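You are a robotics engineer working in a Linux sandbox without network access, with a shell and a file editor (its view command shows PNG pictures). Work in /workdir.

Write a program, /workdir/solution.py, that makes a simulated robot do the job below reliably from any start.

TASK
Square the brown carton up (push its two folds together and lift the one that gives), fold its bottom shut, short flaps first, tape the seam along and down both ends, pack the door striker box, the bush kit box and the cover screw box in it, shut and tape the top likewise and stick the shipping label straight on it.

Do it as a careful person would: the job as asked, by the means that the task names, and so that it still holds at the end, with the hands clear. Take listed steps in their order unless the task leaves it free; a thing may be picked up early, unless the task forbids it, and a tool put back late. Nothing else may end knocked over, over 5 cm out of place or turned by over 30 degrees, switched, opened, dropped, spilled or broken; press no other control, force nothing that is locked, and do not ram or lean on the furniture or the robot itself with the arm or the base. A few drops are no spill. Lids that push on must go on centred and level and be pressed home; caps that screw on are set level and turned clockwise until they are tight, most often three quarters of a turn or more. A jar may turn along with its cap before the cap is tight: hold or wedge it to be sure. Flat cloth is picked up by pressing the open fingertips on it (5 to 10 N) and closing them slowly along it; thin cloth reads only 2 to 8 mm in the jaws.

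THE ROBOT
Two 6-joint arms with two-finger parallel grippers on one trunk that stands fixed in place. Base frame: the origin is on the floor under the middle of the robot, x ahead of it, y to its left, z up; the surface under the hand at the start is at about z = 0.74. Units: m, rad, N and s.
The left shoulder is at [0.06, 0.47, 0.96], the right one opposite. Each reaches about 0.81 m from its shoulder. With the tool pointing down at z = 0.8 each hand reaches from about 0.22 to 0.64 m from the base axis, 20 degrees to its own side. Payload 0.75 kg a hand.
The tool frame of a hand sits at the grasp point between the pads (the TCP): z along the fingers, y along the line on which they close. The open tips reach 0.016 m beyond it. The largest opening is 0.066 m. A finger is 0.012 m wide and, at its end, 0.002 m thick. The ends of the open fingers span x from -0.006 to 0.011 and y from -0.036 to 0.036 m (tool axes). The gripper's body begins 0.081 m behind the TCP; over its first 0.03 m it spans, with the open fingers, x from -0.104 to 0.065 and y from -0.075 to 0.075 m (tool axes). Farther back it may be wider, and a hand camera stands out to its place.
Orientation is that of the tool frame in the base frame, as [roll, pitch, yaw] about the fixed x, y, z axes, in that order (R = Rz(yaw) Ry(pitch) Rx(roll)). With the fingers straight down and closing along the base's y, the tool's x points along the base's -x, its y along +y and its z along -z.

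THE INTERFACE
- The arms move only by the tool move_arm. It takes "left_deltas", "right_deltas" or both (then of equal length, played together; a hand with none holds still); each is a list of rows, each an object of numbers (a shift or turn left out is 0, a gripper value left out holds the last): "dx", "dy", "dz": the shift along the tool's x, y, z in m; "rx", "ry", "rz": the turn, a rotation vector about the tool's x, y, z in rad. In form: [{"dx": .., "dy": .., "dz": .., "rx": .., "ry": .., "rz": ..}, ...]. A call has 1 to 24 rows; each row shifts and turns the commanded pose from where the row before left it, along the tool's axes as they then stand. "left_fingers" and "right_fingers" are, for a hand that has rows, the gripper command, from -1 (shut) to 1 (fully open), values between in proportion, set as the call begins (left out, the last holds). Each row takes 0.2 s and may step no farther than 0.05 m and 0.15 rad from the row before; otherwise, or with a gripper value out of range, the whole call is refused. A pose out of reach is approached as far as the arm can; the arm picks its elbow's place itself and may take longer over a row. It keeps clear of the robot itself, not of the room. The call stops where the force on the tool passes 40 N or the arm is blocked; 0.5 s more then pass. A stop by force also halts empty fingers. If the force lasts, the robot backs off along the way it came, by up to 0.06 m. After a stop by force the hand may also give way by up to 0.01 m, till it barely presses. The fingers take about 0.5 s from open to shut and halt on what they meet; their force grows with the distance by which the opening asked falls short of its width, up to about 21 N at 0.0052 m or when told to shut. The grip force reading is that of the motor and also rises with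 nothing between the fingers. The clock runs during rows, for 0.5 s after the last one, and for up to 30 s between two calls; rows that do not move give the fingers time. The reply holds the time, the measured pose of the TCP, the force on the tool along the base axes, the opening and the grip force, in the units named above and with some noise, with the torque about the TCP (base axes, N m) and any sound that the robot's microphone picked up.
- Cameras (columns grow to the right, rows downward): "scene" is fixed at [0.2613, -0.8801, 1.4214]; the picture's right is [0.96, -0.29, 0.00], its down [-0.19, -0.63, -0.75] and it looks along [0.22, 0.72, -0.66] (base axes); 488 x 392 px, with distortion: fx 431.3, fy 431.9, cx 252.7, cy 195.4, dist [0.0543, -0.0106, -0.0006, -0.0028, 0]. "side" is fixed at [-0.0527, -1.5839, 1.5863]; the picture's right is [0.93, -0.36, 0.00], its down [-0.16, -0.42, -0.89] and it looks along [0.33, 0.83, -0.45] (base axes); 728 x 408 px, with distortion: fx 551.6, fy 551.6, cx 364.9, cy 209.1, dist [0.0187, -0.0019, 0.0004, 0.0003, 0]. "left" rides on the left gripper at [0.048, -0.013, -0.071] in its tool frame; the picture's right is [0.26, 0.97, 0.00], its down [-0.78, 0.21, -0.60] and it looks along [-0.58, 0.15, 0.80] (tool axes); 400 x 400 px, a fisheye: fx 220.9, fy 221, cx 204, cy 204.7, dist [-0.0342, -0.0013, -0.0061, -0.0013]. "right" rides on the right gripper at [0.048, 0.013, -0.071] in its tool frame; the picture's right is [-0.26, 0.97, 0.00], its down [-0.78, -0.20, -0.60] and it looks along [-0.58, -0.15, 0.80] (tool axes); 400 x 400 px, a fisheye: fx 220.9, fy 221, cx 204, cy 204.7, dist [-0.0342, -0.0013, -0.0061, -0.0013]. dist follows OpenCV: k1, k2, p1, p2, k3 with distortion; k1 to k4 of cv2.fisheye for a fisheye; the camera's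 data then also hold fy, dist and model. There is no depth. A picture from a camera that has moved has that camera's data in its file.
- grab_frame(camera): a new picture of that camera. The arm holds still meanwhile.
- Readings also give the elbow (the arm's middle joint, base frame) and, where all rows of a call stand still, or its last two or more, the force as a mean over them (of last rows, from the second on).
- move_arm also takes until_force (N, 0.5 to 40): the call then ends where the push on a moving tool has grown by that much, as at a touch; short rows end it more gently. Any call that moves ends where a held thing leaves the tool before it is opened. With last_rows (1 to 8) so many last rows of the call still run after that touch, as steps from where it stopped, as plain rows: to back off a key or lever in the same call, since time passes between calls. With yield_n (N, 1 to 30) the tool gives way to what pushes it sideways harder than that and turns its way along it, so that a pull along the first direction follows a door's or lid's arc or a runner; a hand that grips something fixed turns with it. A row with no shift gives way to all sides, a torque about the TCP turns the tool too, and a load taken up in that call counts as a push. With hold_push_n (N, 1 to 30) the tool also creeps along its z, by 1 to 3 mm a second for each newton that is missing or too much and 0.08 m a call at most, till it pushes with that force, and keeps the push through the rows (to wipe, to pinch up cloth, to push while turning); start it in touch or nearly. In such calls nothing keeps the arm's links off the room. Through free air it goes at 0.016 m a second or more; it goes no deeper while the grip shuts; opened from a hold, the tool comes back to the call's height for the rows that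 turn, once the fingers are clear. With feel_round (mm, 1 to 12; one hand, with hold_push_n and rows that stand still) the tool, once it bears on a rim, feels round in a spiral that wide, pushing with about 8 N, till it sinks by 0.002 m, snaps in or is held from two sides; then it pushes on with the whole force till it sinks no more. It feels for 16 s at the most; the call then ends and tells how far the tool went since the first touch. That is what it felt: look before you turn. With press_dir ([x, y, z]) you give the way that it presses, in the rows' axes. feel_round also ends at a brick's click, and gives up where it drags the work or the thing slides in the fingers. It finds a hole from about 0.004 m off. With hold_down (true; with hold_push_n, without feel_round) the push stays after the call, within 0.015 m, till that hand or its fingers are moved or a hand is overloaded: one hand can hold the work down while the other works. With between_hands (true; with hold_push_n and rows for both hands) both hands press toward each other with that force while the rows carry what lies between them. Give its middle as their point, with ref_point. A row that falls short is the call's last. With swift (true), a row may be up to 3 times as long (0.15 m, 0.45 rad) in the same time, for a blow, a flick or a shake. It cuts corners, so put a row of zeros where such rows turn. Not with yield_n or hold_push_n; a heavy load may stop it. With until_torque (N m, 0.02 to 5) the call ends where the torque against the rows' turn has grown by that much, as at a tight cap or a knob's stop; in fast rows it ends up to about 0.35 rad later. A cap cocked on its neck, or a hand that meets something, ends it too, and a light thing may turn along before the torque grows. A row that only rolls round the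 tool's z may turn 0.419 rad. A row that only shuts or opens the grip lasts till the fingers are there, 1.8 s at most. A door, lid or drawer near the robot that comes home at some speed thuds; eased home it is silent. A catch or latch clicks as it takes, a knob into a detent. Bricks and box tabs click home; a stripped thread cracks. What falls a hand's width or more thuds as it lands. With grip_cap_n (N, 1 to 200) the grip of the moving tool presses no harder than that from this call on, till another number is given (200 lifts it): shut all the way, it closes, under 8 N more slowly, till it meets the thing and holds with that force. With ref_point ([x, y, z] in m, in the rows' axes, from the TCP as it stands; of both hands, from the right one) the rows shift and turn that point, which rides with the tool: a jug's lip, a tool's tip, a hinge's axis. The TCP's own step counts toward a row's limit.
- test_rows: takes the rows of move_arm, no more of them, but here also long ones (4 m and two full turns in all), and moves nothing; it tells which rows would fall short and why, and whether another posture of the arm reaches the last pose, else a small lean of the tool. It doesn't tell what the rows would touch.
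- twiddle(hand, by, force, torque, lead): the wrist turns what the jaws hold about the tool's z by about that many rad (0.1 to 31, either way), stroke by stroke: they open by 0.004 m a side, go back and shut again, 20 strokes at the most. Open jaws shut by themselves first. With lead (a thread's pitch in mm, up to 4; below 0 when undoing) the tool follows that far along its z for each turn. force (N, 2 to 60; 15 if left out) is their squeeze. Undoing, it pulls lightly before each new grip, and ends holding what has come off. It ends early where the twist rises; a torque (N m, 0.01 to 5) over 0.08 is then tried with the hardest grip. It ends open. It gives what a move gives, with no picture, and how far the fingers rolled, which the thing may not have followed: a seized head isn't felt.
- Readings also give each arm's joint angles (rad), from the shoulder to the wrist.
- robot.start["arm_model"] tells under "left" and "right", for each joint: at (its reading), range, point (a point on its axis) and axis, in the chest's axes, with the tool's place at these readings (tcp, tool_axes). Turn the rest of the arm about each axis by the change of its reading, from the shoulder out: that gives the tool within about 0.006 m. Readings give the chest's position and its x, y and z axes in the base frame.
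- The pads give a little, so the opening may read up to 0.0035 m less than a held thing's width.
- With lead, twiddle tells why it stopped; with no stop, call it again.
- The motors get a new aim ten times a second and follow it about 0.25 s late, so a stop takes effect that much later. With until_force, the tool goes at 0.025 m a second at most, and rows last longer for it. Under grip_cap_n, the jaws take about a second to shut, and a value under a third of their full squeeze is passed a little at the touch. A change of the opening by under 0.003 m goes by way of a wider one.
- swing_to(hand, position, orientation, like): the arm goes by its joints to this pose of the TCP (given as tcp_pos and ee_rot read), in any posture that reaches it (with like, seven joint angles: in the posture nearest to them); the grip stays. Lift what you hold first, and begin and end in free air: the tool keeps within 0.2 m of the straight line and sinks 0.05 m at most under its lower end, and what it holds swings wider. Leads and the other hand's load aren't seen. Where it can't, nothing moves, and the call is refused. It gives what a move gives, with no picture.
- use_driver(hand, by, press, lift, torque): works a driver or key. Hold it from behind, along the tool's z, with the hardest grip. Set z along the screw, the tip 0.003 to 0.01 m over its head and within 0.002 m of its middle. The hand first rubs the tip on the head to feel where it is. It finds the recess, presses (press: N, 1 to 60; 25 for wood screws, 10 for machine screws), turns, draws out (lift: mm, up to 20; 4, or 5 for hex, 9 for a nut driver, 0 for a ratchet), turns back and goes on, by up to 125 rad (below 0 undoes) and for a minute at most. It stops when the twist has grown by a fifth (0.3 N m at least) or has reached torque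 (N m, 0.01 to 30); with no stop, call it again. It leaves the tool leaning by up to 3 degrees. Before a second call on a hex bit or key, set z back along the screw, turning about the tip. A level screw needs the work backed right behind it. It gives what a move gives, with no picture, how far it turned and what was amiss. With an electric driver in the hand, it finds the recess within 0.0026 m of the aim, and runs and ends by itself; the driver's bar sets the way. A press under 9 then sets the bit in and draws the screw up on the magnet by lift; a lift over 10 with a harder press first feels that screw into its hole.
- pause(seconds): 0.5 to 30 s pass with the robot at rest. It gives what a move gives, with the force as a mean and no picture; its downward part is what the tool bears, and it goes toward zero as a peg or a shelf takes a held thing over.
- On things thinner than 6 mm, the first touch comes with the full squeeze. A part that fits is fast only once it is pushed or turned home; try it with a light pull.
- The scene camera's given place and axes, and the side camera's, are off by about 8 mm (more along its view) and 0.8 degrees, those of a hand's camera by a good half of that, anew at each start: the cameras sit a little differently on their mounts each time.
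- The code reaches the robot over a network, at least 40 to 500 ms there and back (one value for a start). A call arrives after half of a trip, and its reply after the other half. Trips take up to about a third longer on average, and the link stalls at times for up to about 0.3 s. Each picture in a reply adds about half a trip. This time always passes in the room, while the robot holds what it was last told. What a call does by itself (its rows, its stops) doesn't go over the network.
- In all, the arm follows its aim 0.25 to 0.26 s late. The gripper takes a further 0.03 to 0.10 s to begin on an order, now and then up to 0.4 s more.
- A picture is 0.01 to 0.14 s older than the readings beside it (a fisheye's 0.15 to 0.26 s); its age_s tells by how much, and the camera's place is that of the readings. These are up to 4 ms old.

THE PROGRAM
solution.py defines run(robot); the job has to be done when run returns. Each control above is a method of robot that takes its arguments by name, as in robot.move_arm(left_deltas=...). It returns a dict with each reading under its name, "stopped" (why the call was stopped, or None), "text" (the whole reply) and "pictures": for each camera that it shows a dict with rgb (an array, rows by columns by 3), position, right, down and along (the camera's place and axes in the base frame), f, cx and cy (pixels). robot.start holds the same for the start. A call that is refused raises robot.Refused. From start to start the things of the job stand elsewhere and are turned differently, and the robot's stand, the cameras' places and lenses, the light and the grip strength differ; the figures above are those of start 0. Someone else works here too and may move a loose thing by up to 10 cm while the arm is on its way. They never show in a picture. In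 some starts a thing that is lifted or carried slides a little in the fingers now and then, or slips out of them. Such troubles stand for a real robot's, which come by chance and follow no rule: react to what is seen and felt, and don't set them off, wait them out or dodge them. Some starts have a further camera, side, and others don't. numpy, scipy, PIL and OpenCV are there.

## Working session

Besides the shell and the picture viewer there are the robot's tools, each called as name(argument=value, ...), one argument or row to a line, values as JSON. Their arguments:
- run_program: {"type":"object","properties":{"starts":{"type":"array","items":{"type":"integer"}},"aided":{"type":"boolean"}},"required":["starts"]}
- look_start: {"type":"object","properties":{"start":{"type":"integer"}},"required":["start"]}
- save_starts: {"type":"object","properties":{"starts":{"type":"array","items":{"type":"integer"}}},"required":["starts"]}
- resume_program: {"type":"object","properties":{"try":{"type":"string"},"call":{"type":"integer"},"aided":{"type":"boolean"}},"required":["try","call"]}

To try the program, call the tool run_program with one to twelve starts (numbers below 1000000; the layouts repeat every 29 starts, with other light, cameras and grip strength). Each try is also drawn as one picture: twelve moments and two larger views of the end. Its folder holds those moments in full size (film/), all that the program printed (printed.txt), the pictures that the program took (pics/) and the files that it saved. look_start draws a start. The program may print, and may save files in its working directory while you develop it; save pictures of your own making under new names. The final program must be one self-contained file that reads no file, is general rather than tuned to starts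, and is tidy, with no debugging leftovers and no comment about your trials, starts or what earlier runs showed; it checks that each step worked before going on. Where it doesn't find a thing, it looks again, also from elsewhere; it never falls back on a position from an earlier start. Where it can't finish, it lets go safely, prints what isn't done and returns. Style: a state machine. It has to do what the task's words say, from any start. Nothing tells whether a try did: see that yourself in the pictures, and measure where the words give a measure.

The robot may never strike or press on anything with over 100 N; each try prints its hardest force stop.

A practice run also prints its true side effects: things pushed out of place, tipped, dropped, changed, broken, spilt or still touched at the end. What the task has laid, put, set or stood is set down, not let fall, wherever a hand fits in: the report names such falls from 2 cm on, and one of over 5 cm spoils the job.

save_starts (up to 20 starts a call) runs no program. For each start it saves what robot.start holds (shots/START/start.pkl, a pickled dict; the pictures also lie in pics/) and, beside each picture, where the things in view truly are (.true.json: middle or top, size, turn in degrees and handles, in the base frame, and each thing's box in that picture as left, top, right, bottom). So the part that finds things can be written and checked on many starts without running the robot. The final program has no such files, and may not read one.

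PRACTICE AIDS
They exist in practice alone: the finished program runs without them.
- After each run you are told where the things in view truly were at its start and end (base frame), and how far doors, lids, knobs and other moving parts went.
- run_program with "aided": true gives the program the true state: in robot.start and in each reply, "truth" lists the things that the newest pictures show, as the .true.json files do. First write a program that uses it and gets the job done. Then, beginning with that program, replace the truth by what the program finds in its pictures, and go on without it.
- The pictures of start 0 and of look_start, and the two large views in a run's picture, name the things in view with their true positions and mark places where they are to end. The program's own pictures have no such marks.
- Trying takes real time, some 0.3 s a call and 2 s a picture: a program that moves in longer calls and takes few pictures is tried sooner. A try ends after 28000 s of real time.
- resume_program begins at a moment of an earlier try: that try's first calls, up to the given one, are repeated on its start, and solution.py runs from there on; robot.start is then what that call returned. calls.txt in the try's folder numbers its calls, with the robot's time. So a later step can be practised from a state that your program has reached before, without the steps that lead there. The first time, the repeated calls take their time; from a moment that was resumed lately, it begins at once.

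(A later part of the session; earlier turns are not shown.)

```bash
cd /workdir && cat src/d_room.py && cat src/f_see.py
```

```text
# ---------------------------------------------------------------- keeping clear

PALM = np.array([(-0.002, y, -0.084, 0.022) for y in (-0.056, -0.028, 0, 0.028, 0.056)] + [
    (-0.013, 0, -0.113, 0.03), (-0.095, 0, -0.114, 0.032), (0.05, 0, -0.079, 0.024), (0, 0, -0.15, 0.036)])
FINGER = np.array([(0.0025, 0.002, 0.008, 0.008), (0.003, 0.008, -0.015, 0.014), (0.003, 0.016, -0.045, 0.024)])


def balls(frame, shape):
    """A shape, given as rows of (x, y, z, radius), moved into a frame."""
    return np.c_[frame(shape[:, :3]), shape[:, 3]]


def rod(a, b, radius, count):
    return np.c_[np.linspace(a, b, count), np.full(count, radius)]


def arm_shape(arm, q, gap=OPEN, held=np.zeros((0, 4))):
    elbow, wrist, _, tool = arm.chain(q + arm.zeros)
    finger = FINGER + (0, gap / 2, 0, 0)
    hand = balls(tool, np.vstack([PALM, finger, finger * (1, -1, 1, 1), held]))
    return balls(arm.foot, np.vstack([rod(arm.shoulder, elbow, 0.05, 7), rod(elbow, wrist, 0.042, 8), hand]))


def between(a, b):
    """The clear distance between two shapes."""
    return float((np.linalg.norm(a[:, None, :3] - b[:, :3], axis=2) - a[:, None, 3] - b[:, 3]).min())


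class Block:
    """An upright box: its frame lies in the middle of its underside."""

    def __init__(self, frame, size):
        self.frame, self.half = frame, np.array(size) / 2
        self.inward = (frame + Z * self.half[2]).inv

    def distance(self, shape):
        out = np.abs(self.inward(shape[:, :3])) - self.half
        return float((np.linalg.norm(np.maximum(out, 0), axis=1) + np.minimum(out.max(1), 0) - shape[:, 3]).min())

    def footprint(self):
        xs, ys = np.meshgrid(*(np.linspace(-h, h, int(h / 0.01) + 2) for h in self.half[:2]))
        return balls(self.frame, np.c_[xs.ravel(), ys.ravel(), np.tile((0.015, 0), (xs.size, 1))])


class Room(dict):
    """What is in the way: lists of blocks, by name."""

    def distance(self, shape, but=()):
        return min((b.distance(shape) for name, blocks in self.items() if name not in but for b in blocks), default=1.0)

    def space(self, block, but=()):
        """How far a block that stands on the bench is from the things round it."""
        return self.distance(block.footprint(), ('bench', *but))


FURNITURE = {'bench': [Block(Pose((0.62, 0, 0)), (0.8, 3, BENCH))],
             'walls': [Block(Pose((-0.3, 0, 0)), (0.24, 3, 2)), Block(Pose((1.1, 0, 0)), (0.24, 3, 2))],
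             'stand': [Block(Pose((-0.02, 0, 0.76)), (0.43, 1.24, 0.072))]
             + [Block(Pose((0.04, y, 0.83)), (0.2, 0.16, 0.15)) for y in (-0.47, 0.47)]}
UPPER, FORE, PAST_ELBOW, PAST_WRIST, TO_PALM = slice(0, 7), slice(7, 13), slice(7, None), slice(15, None), slice(7, 24)


class Mover(Body):
    """A body that finds its way past the things in the room and past itself."""

    def __init__(self, robot):
        super().__init__(robot)
        self.room, self.margin = Room(FURNITURE), 0.04
        self.dice = np.random.default_rng(0)
        self.rest = {hand: vec(-0.5, -0.65, 2.0, 0, 1.5, 0) for hand in self.hands.values()}

    def other(self, hand):
        return self.left if hand is self.right else self.right

    def shape(self, hand, q=None, gap=None):
        return arm_shape(hand, hand.goal if q is None else q, hand.gap if gap is None else gap, hand.held)

    def clearance(self, hand, q, others=None, touching=(), gap=None):
        """How far an arm is from the room, itself and the shape `others`; its fingers may touch some things."""
        shape = self.shape(hand, q, gap)
        gaps = [self.room.distance(shape[PAST_ELBOW], touching), between(shape[PAST_WRIST], shape[UPPER]) + 0.02,
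                between(shape[PAST_WRIST], shape[FORE]) + 0.045]
        gaps += [block.distance(shape[TO_PALM]) + 0.015 for name in touching for block in self.room.get(name, [])]
        return min(gaps + ([] if others is None else [between(shape, others)]))

    def entry(self, hand, poses, touching=(), gap=None, least=0.003):
        """The best posture in which to begin a path, and its cost: infinite if the path cannot be followed."""
        best = None, np.inf
        for start in hand.solutions(poses[0]) if max(map(hand.stretch, poses)) < 1.02 else []:
            track, lean = hand.rehearse(start, poses, hand.bears_at) or (None, 0)
            if track is not None:
                room = min(self.clearance(hand, q, None, touching, gap) for q in [*track[::2], track[-1]])
                cost = 0.1 * np.abs(start - hand.goal).sum() + 0.2 * np.abs(np.diff(track, axis=0)).sum() + 30 * lean \
                    + 200 * max(0, 0.015 - room) + 3 * max(0, 0.3 - np.abs(track[:, 4]).min())
                if room > least and cost < best[1]:
                    best = start, cost
        return best

    def route(self, hand, goal, others):
        """Postures that lead to the goal through free air, or None."""
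        ends = [(q, self.clearance(hand, q, others) - 0.002) for q in (hand.goal, goal)]

        def free(q):
            need = min(self.margin, *(room + 0.02 * np.abs(q - end)[:5].max() for end, room in ends))
            return self.clearance(hand, q, others) > need

        for attempt in range(400 if ends[1][1] > -0.02 and between(self.shape(hand, goal), others) > 0.005 else 0):
            wild = min(attempt / 60, 1)
            shares = np.sort(self.dice.uniform(-0.3, 1.3, min(attempt, 1 + attempt % 2))).clip(0, 1)
            vias = [hand.goal + (goal - hand.goal) * s - np.eye(6)[1] * self.dice.uniform(0.1, 0.3 + wild)
                    + self.dice.normal(size=6) * vec(0.5, 0, 0.4, 0.5, 0.5, 0.5) * wild for s in shares]
            way = [hand.goal, *(np.clip(q, JOINT_MIN + 0.1, JOINT_MAX - 0.1) for q in vias), goal]
            if all(map(free, way[1:-1])) and all(map(free, self.dice.permutation(self.steps(hand, way, 0.5)))):
                return way
        return None

    def steps(self, hand, way, pace=1.0):
        """A way by the joints, cut into steps of a row each."""
        found = []
        for a, b in zip(way, way[1:]):
            poses = [hand.read_pose(q) for q in np.linspace(a, b, 7)]
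            need = max(max(d / 0.045, turn / 0.14) for d, turn in (p.apart(o) for p, o in zip(poses, poses[1:])))
            found += list(np.linspace(a, b, int(max(6 * need, np.abs(b - a).max() / 0.2) / pace) + 2)[1:])
        return found

    def swing(self, hand, q, splits=2):
        hand.trim = np.zeros(6)
        before = hand.goal, hand.trail
        pose = hand.command(q)
        try:
            reply = self.robot.swing_to(hand=hand.side, position=pose.p.tolist(), like=np.insert(q, 2, 0).tolist(),
                                        orientation=Rotation.from_matrix(pose.R).as_euler('xyz').tolist())
        except self.robot.Refused:
            hand.goal, hand.trail = before
            if splits:
                return self.swing(hand, (hand.goal + q) / 2, splits - 1) and self.swing(hand, q, splits - 1)
            return self.play({hand: [(step,) for step in self.steps(hand, [hand.goal, q], 0.5)]})
        hand.told = pose
        self.take(reply, [hand])
        return not reply['stopped']

    def run_way(self, hand, way):
        bends = np.array(way)[:, 4]
        if (bends > 0.3).all() or (bends < -0.3).all():
            hand.trim = np.zeros(6)
            went = self.play({hand: [(step,) for step in self.steps(hand, way, 0.6 if len(hand.held) else 1)]})
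        else:
            went = all(self.swing(hand, q) for q in way[1:])
        if not went or np.abs(hand.q - way[-1]).max() > 0.25:
            hand.goal = hand.q.copy()
            raise Trouble(f'the {hand.side} arm was stopped on its way')

    def travel(self, goals):
        """Brings hands to postures through free air; a hand that is in the way goes to rest."""
        goals, rested = dict(goals), False
        while goals:
            for hand in list(goals):
                way = self.route(hand, goals[hand], self.shape(self.other(hand)))
                if way:
                    if np.abs(goals.pop(hand) - hand.goal).max() > 1e-3:
                        self.run_way(hand, way)
                    break
            else:
                other = self.other(hand)
                way = None if rested or other.busy else self.route(other, self.rest[other], self.shape(hand))
                if not way:
                    raise Trouble(f'the {hand.side} arm finds no free way')
                self.run_way(other, way)
                rested = True

    def entries(self, paths, touching=()):
        goals = {hand: self.entry(hand, poses, touching, least=-0.02)[0] for hand, poses in paths.items()}
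        if any(q is None for q in goals.values()):
            raise Trouble('the work is out of reach')
        return goals

    def enter(self, paths, touching=(), gaps=None):
        """Brings hands to where their paths begin, in postures from which they can follow them.
        An idle hand that is near the other's path goes to rest."""
        if gaps:
            self.grip(gaps)
        goals = self.entries(paths, touching)
        for hand, poses in paths.items():
            other, postures = self.other(hand), (hand.solve(pose, goals[hand]) for pose in poses)
            if other not in paths and not other.busy \
                    and any(q is not None and between(self.shape(hand, q), self.shape(other)) < 0.025 for q in postures):
                goals = {other: self.rest[other], **goals}
        self.travel(goals)


# ---------------------------------------------------------------- finding and measuring

TINTS = {'brown': (1, 0, -1), 'red': (1, -1.3, 0.3), 'green': (-0.7, 1, -0.3), 'blue': (-0.7, -0.3, 1),
         'white': (0, 0.3, 0.7)}
SEARCH_MIN, SEARCH_MAX = vec(0.2, -0.85), vec(0.95, 0.5)


def tint(view, colour):
    """A picture that is the brighter the more a pixel has of the colour."""
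    return cv2.GaussianBlur(view.rgb.astype(np.float32) @ np.float32(TINTS[colour]), (0, 0), 0.7)


def level_grid(low, high, step, z):
    xs, ys = np.meshgrid(np.arange(low[0], high[0], step), np.arange(low[1], high[1], step))
    return np.dstack([xs, ys, np.full_like(xs, z)])


def colour_mask(view, colour):
    rgb = cv2.GaussianBlur(view.rgb.astype(np.float32), (0, 0), 0.7) + 10
    seen = view.sample(rgb, level_grid((0.27, -0.7), (0.75, 0.4), 0.01, BENCH)).reshape(-1, 3)
    grey = seen[(seen.min(1) > 65) & (seen.max(1) < 1.3 * seen.min(1))]
    r, g, b = np.log(rgb / (np.median(grey, 0) if len(grey) > 50 else 150)).transpose(2, 0, 1)
    masks = {'brown': (r - b > 0.3) & (r - b < 1.0) & (r - g > 0.1) & (r - g < 0.45) & (g - b > 0.12) & (r > -0.6),
             'red': (r - g > 0.45) & (g - b < 0.4 * (r - g)),
             'green': (g - r > 0.17) & (g - b > 0.1),
             'blue': (b - r > 0.35) & (b - g > 0.14),
             'white': (r > 0.18) & (b > 0)}
    return masks[colour].astype(np.uint8)


def blobs(view, mask, z, least, most):
    """The patches of a mask that lie over the bench and cover a fitting area: (middle, filled patch)."""
    for contour in cv2.findContours(mask, cv2.RETR_EXTERNAL, cv2.CHAIN_APPROX_SIMPLE)[0]:
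        hull = cv2.convexHull(contour)[:, 0]
        if len(hull) < 3 or view.rays(hull)[:, 2].max() > -0.1:
            continue
        ground = view.on_level(hull, z)
        middle = (ground.min(0) + ground.max(0)) / 2
        if least < cv2.contourArea(np.float32(ground[:, :2])) < most \
                and (middle[:2] > SEARCH_MIN).all() and (middle[:2] < SEARCH_MAX).all():
            yield middle, cv2.fillConvexPoly(np.zeros_like(mask), hull, 1)


def match(view, mask, faces_at, near, span, yaws, step, rim):
    """Where on the bench, within `span` of `near`, a shape best covers a mask: (score up to 1, place)."""
    level = np.vstack(faces_at(on_bench(0, 0, 0)))[:, 2].mean()
    lens, shadows = view.pose.p, []
    for yaw in yaws:
        faces = faces_at(on_bench(near[0], near[1], yaw))
        shadows.append([(lens + (f - lens) * (level - lens[2]) / (f[:, 2:] - lens[2]))[:, :2] - near[:2] for f in faces])
    half = int((max(np.abs(np.vstack(s)).max() for s in shadows) + rim) / step) + 1
    low = near[:2] - span
    ground = view.sample(mask.astype(np.float32), level_grid(low - half * step, near[:2] + span + half * step, step, level))
    best = -1.0, None
    for yaw, shadow in zip(yaws, shadows):
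        inside = np.zeros((2 * half + 1, 2 * half + 1), np.float32)
        for face in shadow:
            cv2.fillConvexPoly(inside, np.int32((face / step + half) * 16), 1, shift=4)
        around = cv2.dilate(inside, np.ones((2 * int(rim / step) + 1,) * 2)) - inside
        scores = cv2.matchTemplate(ground, inside / inside.sum() - 0.6 * around / around.sum(), cv2.TM_CCORR)
        _, score, _, cell = cv2.minMaxLoc(scores)
        if score > best[0]:
            best = score, on_bench(*(low + vec(*cell) * step), yaw)
    return best


def outline(view, faces):
    """Points on the outline of a shape that the robot does not hide: weights of its corners, and outward normals."""
    corners, weights, runs = np.vstack(faces), [], []
    canvas = np.zeros((view.rgb.shape[0] * 4, view.rgb.shape[1] * 4), np.uint8)
    spacing, pick, first = norm(np.ptp(corners, axis=0)) / 45, np.eye(len(corners)), 0
    for face in faces:
        border = []
        for k in range(len(face)):
            a, b = first + k, first + (k + 1) % len(face)
            count = int(norm(corners[b] - corners[a]) / spacing) + 1
            shares = (np.arange(count)[:, None] + 0.5) / count
            weights.append(pick[a] * (1 - shares) + pick[b] * shares)
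            runs.append(np.tile(corners[b] - corners[a], (count, 1)))
            border += [corners[a], weights[-1] @ corners]
        first += len(face)
        cv2.fillPoly(canvas, [np.int32(np.clip(view.project(np.vstack(border)), -2000, 2000) * 64)], 1, shift=4)
    weights = np.vstack(weights)
    points = weights @ corners
    pixels = view.project(points)
    run = view.project(points + np.vstack(runs) * 0.01) - pixels
    normals = run[:, ::-1] * (1, -1) / (np.linalg.norm(run, axis=1, keepdims=True) + 1e-9)
    behind, ahead = (cv2.remap(canvas, np.float32([(pixels + s * d * normals) * 4 for d in (0.5, 1.5, 3, 5)]), None,
                               cv2.INTER_NEAREST).mean(0) for s in (-1, 1))
    keep = (np.abs(behind - ahead) == 1) & view.shows(points)
    return weights[keep], (normals * (behind - ahead)[:, None])[keep]


def edges(image, pixels, normals, reach):
    """How far along each normal the picture falls off most steeply, and whether it does so clearly."""
    steps = np.arange(-reach - 1, reach + 1.1, 0.25)
    profiles = cv2.remap(image, np.float32(pixels[:, None] + normals[:, None] * steps[:, None]), None,
                         cv2.INTER_LINEAR, borderMode=cv2.BORDER_REPLICATE)
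    fall = profiles[:, :-8] - profiles[:, 8:]
    best = (fall * (1 - 0.3 * (steps[4:-4] / reach) ** 2)).argmax(1)
    return steps[best + 4], fall[np.arange(len(best)), best] > 6


class Fit:
    """Lays the outline of `build(values)` on the edges in some views. `spread` is how far the guess may be off;
    `shares` tells for each view how much of the outline was met, `doubt` how well each value is known."""

    def __init__(self, views, colour, build, guess, spread, reaches=(24, 12, 6, 3, 3)):
        guess, spread = np.array(guess, float), np.array(spread, float)
        images = [tint(view, colour) for view in views]
        x = np.zeros(len(guess))
        for reach in reaches:
            faces, found = build(guess + x * spread), []
            for view, image in zip(views, images):
                weights, normals = outline(view, faces)
                pixels = view.project(weights @ np.vstack(faces))
                off, clear = edges(image, pixels, normals, reach) if len(pixels) else (pixels[:, 0], np.zeros(0, bool))
                found.append((weights[clear], normals[clear], ((pixels * normals).sum(1) + off)[clear], len(clear)))

            def misses(x):
                corners = np.vstack(build(guess + x * spread))
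                return [(view.project(w @ corners) * n).sum(1) - at for view, (w, n, at, _) in zip(views, found)]

            miss = np.concatenate(misses(x))
            slope = np.stack([np.concatenate(misses(x + d)) - miss for d in np.eye(len(x)) * 1e-3], 1) * 1e3
            weight = np.concatenate([np.full(len(f[2]), 1 if view.hand else 0.2) for view, f in zip(views, found)])
            step = np.zeros(len(x))
            for scale in np.geomspace(reach, max(reach / 8, 0.6), 15):
                trust = slope.T * weight / (1 + ((miss + slope @ step) / scale) ** 2) ** 2 / (3 * scale) ** 2
                knowledge = trust @ slope + np.eye(len(x))
                step = -np.linalg.solve(knowledge, trust @ miss + x)
            x = x + step
        middle = np.vstack(faces).mean(0)
        slack = [0.8 + (0.0008 if view.hand else 0.003) * view.f[0] / norm(middle - view.pose.p) for view in views]
        met = np.array([(np.abs(m) < s).sum() for m, s in zip(misses(x), slack)])
        self.counts = np.array([f[3] for f in found])
        self.values, self.doubt = guess + x * spread, np.sqrt(np.diag(np.linalg.inv(knowledge))) * spread
        self.shares, self.share = met / np.maximum(self.counts, 1), met.sum() / max(self.counts.sum(), 20)


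def flat_values(place):
    return vec(place.p[0], place.p[1], place.yaw)


def fit_place(views, colour, faces_at, place):
    lift = Z * (place.p[2] - BENCH)
    fit = Fit(views, colour, lambda v: faces_at(on_bench(*v[:3]) + lift + Z * v[3]), [*flat_values(place), 0], (0.03, 0.03, 0.3, 0.0006))
    return fit, on_bench(*fit.values[:3]) + lift


def turns(first, last, step):
    return np.arange(first, last, step) * DEG


def best_of(matches, least):
    score, place = max(matches, key=lambda m: m[0], default=(0, None))
    return place if score > least else None


def spot_flat(view):
    middle, span = (SEARCH_MIN + SEARCH_MAX) / 2, (SEARCH_MAX - SEARCH_MIN) / 2
    return best_of([match(view, colour_mask(view, 'brown'), flat_faces, middle, span, turns(0, 180, 3), 0.005, 0.02)], 0.5)


def right_way_round(views, place):
    """The flat carton fits its outline both ways round; the dark slots between its upper flaps tell which it is."""
    def slots(place):
        darkness = 0.0
        for view in views:
            for v in (-0.11, -0.095, -0.08, -0.065, 0.065, 0.08, 0.095, 0.11):
                line = place(np.linspace((0.028, v, 0.011), (0.052, v, 0.011), 25))
                if view.shows(line).all():
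                    red = view.sample(view.rgb, line[None])[0, :, 0]
                    darkness += 1 - red.min() / (np.median(red) + 1)
        return darkness

    turned = place @ Pose(X * 2 * HALF_WIDE, rz(np.pi))
    return turned if slots(turned) > 1.3 * slots(place) + 0.3 else place


def fit_flat(views, place):
    for _ in range(2):
        fit, place = fit_place(views, 'brown', flat_faces, right_way_round(views, place))
    return fit, place


def spot_box(view, colour, size, avoid):
    top, found = size[0] * size[1], []
    mask = cv2.morphologyEx(colour_mask(view, colour), cv2.MORPH_CLOSE, np.ones((5, 5)))
    for middle, patch in blobs(view, mask, BENCH + size[2] / 2, 0.15 * top, 4.5 * top):
        if all(block.distance(np.r_[middle, 0.025][None]) > 0 for block in avoid):
            found.append(match(view, patch, lambda p: cuboid(p, size), middle, 0.04, turns(0, 180, 7.5), 0.002, 0.01))
    return best_of(found, 0.2)


def spot_gun(view):
    mask = colour_mask(view, 'red')
    return best_of([match(view, mask, lying_gun_faces, middle, 0.1, turns(0, 360, 5), 0.003, 0.012)
                    for middle, _ in blobs(view, mask, BENCH + 0.05, 0.002, 0.02)], 0.35)


def spot_label(view):
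    """The label's place has its x toward the feeder, whose dark top shows round it."""
    white = cv2.morphologyEx(colour_mask(view, 'white'), cv2.MORPH_CLOSE, np.ones((5, 5)))
    light, found = view.rgb.max(2), []
    border = np.array([(x, y, FEEDER[2]) for x in (-0.01, 0.02, 0.05, 0.07) for y in (-0.048, 0.048)] + [(0.068, 0, FEEDER[2])])
    for middle, patch in blobs(view, white, BENCH + FEEDER[2], 0.003, 0.012):
        score, place = match(view, patch, label_faces, middle, 0.03, turns(-88, 90, 4), 0.002, 0.008)
        found.append((score - view.sample(light, place(border)[None]).mean() / light[patch > 0].mean(), place))
    return best_of(found, 0.15)


def spot_leaflet(view):
    white = cv2.morphologyEx(colour_mask(view, 'white'), cv2.MORPH_OPEN, np.ones((3, 3)))
    found = []
    for near, patch in blobs(view, white, BENCH + 0.13, 0.04, 0.5):
        for span in (0.25, 0.05):
            score, place = match(view, patch, leaflet_faces, near, span, turns(-60, 61, 4), 0.006, 0.03)
            near = place.p
        found.append((score, place))
    return best_of(found, 0.3)


def tape_contrast(views, top):
    """For spots along the seam and down both ends, how much their colour differs from the card on either side."""
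    spots = [(vec(0, y, 0), Z) for y in np.linspace(-0.1, 0.1, 21)]
    spots += [(vec(0, s * (HALF_LONG + CARD), z), s * Y) for s in (-1, 1) for z in (-0.013, -0.024, -0.035)]
    across, found = np.outer((-0.04, -0.033, -0.014, -0.008, 0.008, 0.014, 0.033, 0.04), X), []
    logs = [np.log(cv2.GaussianBlur(view.rgb.astype(np.float32), (0, 0), 1) + 5) for view in views]
    for spot, normal in spots:
        points, contrasts = top(spot + across), []
        for view, log in zip(views, logs):
            if view.shows(points).all() and unit(view.pose.p - top(spot)) @ top.R @ normal > 0.3:
                colours = view.sample(log, points[None])[0]
                hues = colours[:, ::2] - colours[:, 1:2]
                contrasts.append(min(norm(hues[2:6].mean(0) - side.mean(0)) for side in (hues[:2], hues[6:])))
        found.append(max(contrasts, default=np.nan))
    return np.array(found)


def gun_in_hand(view, grip):
    """The gun's frame in the hand that took the view, or None if it is not there."""
    def slipped(v):
        return grip.inv @ put(grip.p, grip.p + v[:3], rot(v[3:]))

    view.cover, hand = view.cover[:0], view.hand.true_pose(view.q)
    fit = Fit([view], 'red', lambda v: gun_faces(hand @ slipped(v)), np.zeros(6), [0.004] * 3 + [0.1] * 3, (40, 24, 12, 6, 3, 3))
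    print('   in hand', round(fit.share, 2), (fit.values * ([1e3] * 3 + [1 / DEG] * 3)).round(1))  # DEV
    return slipped(fit.values) if fit.share > 0.45 else None


ARM_SPREAD = vec(10, 10, 10, 40, 40, 40, 6, 6, 4, 8, 8, 4, 4, 4, 8, 8) * 1e-3


def calibrate(views, place, reaches):
    """Fits the errors of the arms that took the views, and the place of the flat carton that they show."""
    hands = list(dict.fromkeys(view.hand for view in views))

    def build(values):
        for hand, errors in zip(hands, values[3:].reshape(-1, 16)):
            hand.set_errors(errors)
        for view in views:
            view.place()
        return flat_faces(on_bench(*values[:3]))

    fit = Fit(views, 'brown', build, np.r_[flat_values(place), np.zeros(16 * len(hands))],
              np.r_[0.02, 0.02, 0.03, np.tile(ARM_SPREAD, len(hands))], reaches)
    return fit, on_bench(*fit.values[:3])


def mounting(view, place):
    """Where a fixed camera truly is, from the flat carton at a known place."""
    given = view.pose

    def build(values):
        view.pose = Pose(given.p + values[:3], rot(values[3:]) @ given.R)
        return flat_faces(place)

    fit = Fit([view], 'brown', build, np.zeros(6), [0.01] * 3 + [0.015] * 3, (20, 8, 3, 3))
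    return view.pose if fit.share > 0.5 else given


def most_telling(arm, postures, count):
    """The postures whose pictures pin down an arm's errors best."""
    probes = [Arm(arm.side) for _ in ARM_SPREAD]
    for probe, errors in zip(probes, np.diag(ARM_SPREAD)):
        probe.set_errors(errors)
    plain, gains = Arm(arm.side), []
    for q in postures:
        moves = [(plain.true_pose(q) @ plain.lens).inv @ probe.true_pose(q) @ probe.lens for probe in probes]
        slope = np.array([np.r_[move.p / 0.001, rotvec(move.R) / 0.003] for move in moves])
        gains.append(slope @ slope.T)
    gains, known, chosen = np.array(gains), np.eye(16), []
    for _ in range(count):
        best = np.linalg.slogdet(known + gains)[1].argmax()
        known = known + gains[best]
        gains[best] = 0
        chosen.append(postures[best])
    return chosen
```

```bash
cd /workdir && cat src/wrap.py && cat sum.sh && cat ed.py && cat src/lab.py && cat src/replan.py
```

```text
# ================= development wrapper =================
import pickle, time, sys, types, traceback, os, io
np.set_printoptions(linewidth=220, suppress=True)
class _Pk(pickle.Pickler):
    def persistent_id(s,o):
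        if isinstance(o,type) and globals().get(o.__name__) is o and o.__module__==Pose.__module__: return o.__name__
class _Un(pickle.Unpickler):
    def persistent_load(s,n): return globals()[n]
class Proxy:
    def __init__(s,r): s.r=r; s.start=r.start; s.Refused=r.Refused; s.n=0; s.last=None; s.T={}; s.t0=time.time(); s.t=r.start['t']
    def __getattr__(s,k):
        def f(**a):
            if time.time()-s.t0>float(CFG.get('limit',1300)) and k not in('grab_frame','pause'): raise KeyboardInterrupt('DEV real-time limit')
            s.n+=1
            if int(CFG.get('skip',0)): CFG['skip']=int(CFG['skip'])-1; return s.start
            try: s.last=getattr(s.r,k)(**a)
            except s.Refused as e: s.n-=1; k=='swing_to' or print('   REFUSED',k,str(e)[:150]); raise
            s.t=s.last.get('t',s.t)
            for t in s.last.get('truth') or []: s.T[t['name']]=t
            return s.last
        return f
def _tr(T):
    o=[]
    for t in sorted(T or [],key=lambda t:t['name']):
        n=t['name']
        if 'now' in t:
            if abs(t['now'])>=1 and n[-9:]!='back wall': o.append(''.join(w[0] for w in n.split()[2:])+'=%g'%t['now'])
        elif n=='brown carton': o.append(f"yaw{t['yaw']:g} tilt{t['tilt']}")
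        elif n=='brown carton inside': o.append('in'+str(t.get('centre') or t.get('top')).replace(' ',''))
        elif 'tape' in n and 'gun' not in n: o.append(str({k:v for k,v in t.items() if k!='box'})[:200])
    return ' '.join(o)
def _i(v,k=1): return '('+','.join('%d'%round(x*k) for x in v)+')'
HANDLE_T=vec(-0.0934,-0.0170,0.0000)
class Dev(Job):
    def __init__(s,robot):
        super().__init__(Proxy(robot)); s.log=[]; s.t0=time.time(); s.name=''; s.k=0
    def take(s,reply,moved):
        aims={h:h.aim for h in moved}; gaps={h:h.gap for h in moved}
        super().take(reply,moved)
        extra=[l[:160] for l in reply['text'].split('\n') if l and not l.startswith(('t:','left_','right_','chest','right joints','left joints','stops so far'))]
        if moved and s.name in CFG.get('v','') and not any(f.name in('travel','settle') for f in traceback.extract_stack()) or reply['stopped'] or any('heard' in l and l.replace('rip','').strip(' ,')!='heard:' or 'short' in l for l in extra):
            line=[f.lineno-LINE0 for f in traceback.extract_stack() if f.filename==Job.run.__code__.co_filename and LINE0<f.lineno<LINE1][-1:]
            print('  #%d L%s'%(s.robot.n,line[0] if line else ''),' '.join(h.side[0]+_i(aims[h].p,1e3)+'e'+_i(h.at.p-aims[h].p,1e3)+'F'+_i(h.force)+'g%.1f'%(h.gap*1e3) for h in moved),*extra)
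    def picture(s,cam):
        v=super().picture(cam); s.logpic(cam,v.pose); return v
    def logpic(s,cam,pose=None):
        r=s.robot.last; pose=pose or s.right.at@s.right.lens
        s.log.append(dict(kind='pic',cam=cam,n=s.robot.n,state=s.name,pic=r['pictures'][cam],truth=r.get('truth'),q={k:h.q for k,h in s.hands.items()},errors={k:h.errors for k,h in s.hands.items()},gap={k:h.gap for k,h in s.hands.items()},mount=(pose.p,pose.R)))
    def snap(s,*cams):
        for c in cams or ['scene']: s.picture(c)
        print('  #%d T'%s.robot.n,_tr(s.robot.last.get('truth')))
    def true_gun(s):
        t={t['name']:t for t in s.robot.last.get('truth') or []}.get('red tape gun')
        if not t: return None
        g=s.right.at@s.gun_grip.inv; c=vec(*t['centre'])
        def miss(v): R=rot(v)@g.R; return np.r_[(c+R@HANDLE_T-t['handles'][0])/.0005,(np.arccos(np.clip(R[2,2],-1,1))/DEG-t['tilt'])/.4,wrap(np.arctan2(R[1,0],R[0,0])-t['yaw']*DEG)/DEG/.4*np.hypot(*R[:2,0]),v/.1]
        return Pose(c,rot(least_squares(miss,np.zeros(3)).x)@g.R)
    def say(s,t,pic=True):
        o=''
        if pic:
            View(s.robot.grab_frame(camera=RIGHT)['pictures'][RIGHT]); s.logpic(RIGHT); g=s.true_gun(); i=s.robot.T.get('brown carton inside')
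            if g:
                top=Pose((*(i.get('centre') or i['top'])[:2],s.top.p[2]),s.top.R); e=(s.right.at@s.gun_grip.inv).inv@g
                o='true'+_i(top.inv(g(ROLLER)),1e3)+' rot'+_i(rotvec(e.R)/DEG)
        print('   %-7s'%t,_i(s.roller_at(),1e3),o,'F'+_i(s.top.R.T@s.right.force),'g%.1f'%(s.right.gap*1e3),s.heard*(t=='roll'))
    nf=0
    def trouble(s):
        s.nf+=1; print('   at',type(sys.exc_info()[1]).__name__,[(f.name,f.lineno-LINE0) for f in traceback.extract_tb(sys.exc_info()[2])][1:4]); s.snap(*s.fixed,*HANDS); s.k+=1; s.save('trouble'); print('[%d] trouble #%d'%(s.k,s.robot.n))
    def err(s,name):
        t=s.robot.T.get({FLAT_CARTON:'brown carton',GUN:'red tape gun','label':'shipping label'}.get(name,name)); p=s.places.get(name)
        if t and p is not None: return _i(p.p[:2]-t['centre'][:2],1e3)+'%.1f'%(wrap(p.yaw-(t['yaw']+90*(name=='label'))*DEG,np.pi*(1+(name in(FLAT_CARTON,GUN))))/DEG)
    def measure(s,name,views):
        ok=super().measure(name,views); p=s.places[name]; print('  #%d measure'%s.robot.n,name,ok,_i(p.p[:2],1e3),'%.0f'%(p.yaw/DEG),'err',s.err(name)); return ok
    def measure_carton(s,views,*a,**k):
        ok=super().measure_carton(views,*a,**k); p=s.places[CARTON]
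        print('  #%d carton'%s.robot.n,ok,_i(p.p[:2],1e3),'%.1f'%(p.yaw/DEG),'op%.0f'%(s.opening/DEG),_i(s.flaps/DEG),'| T',_tr(s.robot.last.get('truth'))); return ok
    def learn_arms(s):
        super().learn_arms(); print('  learnt',s.err(FLAT_CARTON),*(_i(h.errors,1e3) for h in s.both))
    def save(s,name):
        d={k:v for k,v in s.__dict__.items() if k not in('robot','log','t0','reply')}
        with open('ck%02d.pkl'%s.k,'wb') as f: _Pk(f).dump((s.robot.n,name,d))
        pickle.dump(s.log,open('log.pkl','wb'))
    def step(s,state):
        s.k+=1; s.name=state.__name__; s.save(s.name)
        print('[%d] %s #%d t%.0f r%.0f'%(s.k,s.name,s.robot.n,s.robot.t,time.time()-s.t0))
        if s.k>s.k0+1 and s.name in CFG.get('stop','').split(',') or s.nf>int(CFG.get('fails',0)): s.snap(*s.fixed); return None
        return super().step(state)
HOOK
def run(robot):
    o=sys.stdout; sys.stdout=open('out.txt','w',buffering=1); j=Dev(robot); state=None
    try:
        if robot.start['t']>0:
            n,name,d=_Un(open('/workdir/resume.pkl','rb')).load(); j.__dict__.update(d); j.robot.n=n; j.k-=1
            for h in j.both:
                if 'skip' not in CFG and norm(h.reading.p-robot.start[h.side+'_tcp_pos'])>0.004: raise Exception('STATE MISMATCH %s'%[_i(robot.start[h.side+'_tcp_pos']-h.reading.p,1e3) for h in j.both])
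                h.read(robot.start)
            state=getattr(j,CFG.get('at',name))
        j.k0=j.k; j.nf=0; state=state or j.survey
        while state: state=j.step(state)
    except BaseException:
        print('\n'.join(l[:170] for l in traceback.format_exc(limit=-4).split('\n') if '^^' not in l)); j.snap(*j.fixed); j.k+=1; j.save('end'); print('[%d] end #%d'%(j.k,j.robot.n))
    finally:
        pickle.dump(j.log,open('log.pkl','wb')); print('END t%.0f r%.0f'%(j.robot.t,time.time()-j.t0),'left:',len(j.goals)); sys.stdout=o
#!/bin/bash
# sum.sh RUN : one block per start: troubles, last state, end
for d in runs/$1_*; do echo "== ${d#runs/} $(grep '^\[' $d/out.txt | grep -v trouble | tail -1) $(grep ^END $d/out.txt)"; grep -E '^[a-zA-Z_]+: |^   at |stopped|thud|REFUSED' $d/out.txt | cut -c1-${2:-170} | head -${3:-8}; done
def sub(f,*pairs):
    import glob
    p=glob.glob('/workdir/src/'+f+'_*.py')[0] if len(f)==1 else '/workdir/'+f; s=open(p).read()
    for a,b in zip(pairs[::2],pairs[1::2]):
        if s.count(a)!=1: raise SystemExit(f'{f}: {s.count(a)} matches for {a[:70]!r}')
        s=s.replace(a,b)
    open(p,'w').write(s)
def fn(f,name,text):
    """replace a function/method by name"""
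    import glob,re
    p=glob.glob('/workdir/src/'+f+'_*.py')[0]; L=open(p).read().split('\n')
    idx=[i for i,l in enumerate(L) if re.match(r'(    )?def '+name+r'\(',l)]
    if len(idx)!=1: raise SystemExit(f'{name}: {len(idx)} defs')
    i=idx[0]; ind=len(L[i])-len(L[i].lstrip()); k=i+1
    while k<len(L) and (not L[k].strip() or len(L[k])-len(L[k].lstrip())>ind): k+=1
    while not L[k-1].strip(): k-=1
    new=text.strip('\n').split('\n') if text.strip() else []
    if not new: k+=1 if ind else 2
    open(p,'w').write('\n'.join(L[:i]+new+L[k:]))
# offline helper: everything in one namespace
import pickle,glob,json,sys,os,types
from PIL import Image
for _f in sorted(glob.glob('/workdir/src/[a-z]_*.py')): exec(compile(open(_f).read(),_f,'exec'))
np.set_printoptions(linewidth=200,suppress=True)
_m=types.ModuleType('devpose'); _m.Pose=Pose; sys.modules['devpose']=_m
def views(run,cams=None):
    out=[]
    for l in pickle.load(open(sorted(glob.glob('/workdir/runs/'+(run.replace('_','_start') if '_' in run and 'start' not in run else run+'*')))[0]+'/log.pkl','rb')):
        if l['kind']!='pic' or (cams and l['cam'] not in cams): continue
        hs={}
        for k in HANDS:
            if 'q' in l: h=Arm(k); h.set_errors(l['errors'][k]); h.q=l['q'][k]; h.gap=l['gap'][k]
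            else: h=Hand(k,l['r'])
            hs[k]=h
        v=View(l['pic'],hs.get(l['cam']),np.vstack([arm_shape(h,h.q,h.gap) for h in hs.values()])); v.hands=hs; v.truth={t['name']:t for t in l.get('truth') or []}; v.cam=l['cam']; v.n=l.get('n'); v.pose=Pose(*l['mount']) if 'mount' in l else v.pose; v.log=l; out.append(v)
    return out
def show(ims,cols,scale=1):
    ims=[cv2.resize(i if i.ndim==3 else np.dstack([i]*3),None,fx=scale,fy=scale,interpolation=cv2.INTER_AREA if scale<1 else cv2.INTER_CUBIC) for i in map(lambda i:np.clip(i,0,255).astype(np.uint8),ims)]
    H=max(i.shape[0] for i in ims); W=max(i.shape[1] for i in ims); M=np.zeros((H*-(-len(ims)//cols),W*cols,3),np.uint8)
    for n,i in enumerate(ims): M[n//cols*H:n//cols*H+i.shape[0],n%cols*W:n%cols*W+i.shape[1]]=i
    Image.fromarray(M).save('/workdir/v/m.png')
tip=vec(0,0,0.016); G=0.066
def gunR(h,n,phi):
    gz=-vec(np.cos(h*DEG),np.sin(h*DEG),0); t=-np.cross(gz,n)
    return axes(gz,x=np.cos(phi*DEG)*n+np.sin(phi*DEG)*t)
GH=Pose((-0.052,-0.017,-0.005),aim(0,56,0))
GUNS=np.vstack([rod((-0.14,-0.017,0),(-0.04,-0.017,0),0.019,5),[(0.031+0.026*np.cos(a),0.008+0.026*np.sin(a),0,0.031) for a in np.arange(8)*np.pi/4],[(0.1,-0.03,0,0.03),(0.135,-0.043,0.012,0.018),(0.135,-0.043,-0.012,0.018)]])
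GC=Pose((-0.056,-0.017,-0.009),aim(180,90,0))
def wd(a,p): return norm(p.p-p.R[:,2]*HAND-a.shoulder)
def flap(out,hinge,a,r,off=0.002):
    a=a*DEG; return hinge+r*(Z*np.cos(a)-out*np.sin(a))+off*(out*np.cos(a)+Z*np.sin(a))
def trace(arm,poses,point=tip):
    q,c=arm.entry(poses,point=point)
    if q is None: return None
    Q=[q]; lean=0
    for a,b in zip(poses,poses[1:]):
        n=int(max(a.apart(b)[0]/0.02,a.apart(b)[1]/0.1))+1
        for k in range(n):
            p=a.toward(b,(k+1)/n); q=arm.follow(p,q,point)
            if q is None: return None
            lean=max(lean,arm.true_pose(q).apart(p)[1])
        Q.append(q)
    return np.array(Q),lean/DEG
import time
TR=pickle.load(open('/workdir/truth.pkl','rb'))
def shot(s,cam='scene'):
    st=pickle.load(open(f'/workdir/shots/{s}/start.pkl','rb')); hs={h:Hand(h,st) for h in HANDS}
    if cam not in st['pictures']: return None
    return View(st['pictures'][cam],hs.get(cam),np.vstack([arm_shape(h,h.q,h.gap) for h in hs.values()]))
def draw(v,faces,im=None,col=(0,255,0),k=1):
    if im is None: im=cv2.resize(v.rgb,None,fx=k,fy=k,interpolation=cv2.INTER_CUBIC)
    w,n=outline(v,faces)
    for a in v.project(w@np.vstack(faces)): x,y=np.round((a+0.5)*k-0.5).astype(int); im[y,x]=col
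    return im
def perr(p,t,period=np.pi,off=0):
    if p is None: return 'NONE'
    return '%d,%d,%d'%(*((p.p[:2]-t['centre'][:2])*1e3).round(),round(wrap(p.yaw-(t['yaw']+off)*DEG,period)/DEG))
exec(open('/workdir/src/plan_view.py').read().split("if __name__")[0]); print=_p
class _Un(pickle.Unpickler):
    def persistent_load(s,n): return globals()[n]
def load(run,k):
    j=Dry(int(run.split('_')[1])); n,name,d=_Un(open('/workdir/runs/%s/ck%02d.pkl'%(run.replace('_','_start'),k),'rb')).load(); d.pop('failed',0); j.__dict__.update(d); j.state=name; return j
Dev=Dry
fv=lambda p:(flat_values(p)*(1e3,1e3,1/DEG)).round()
```

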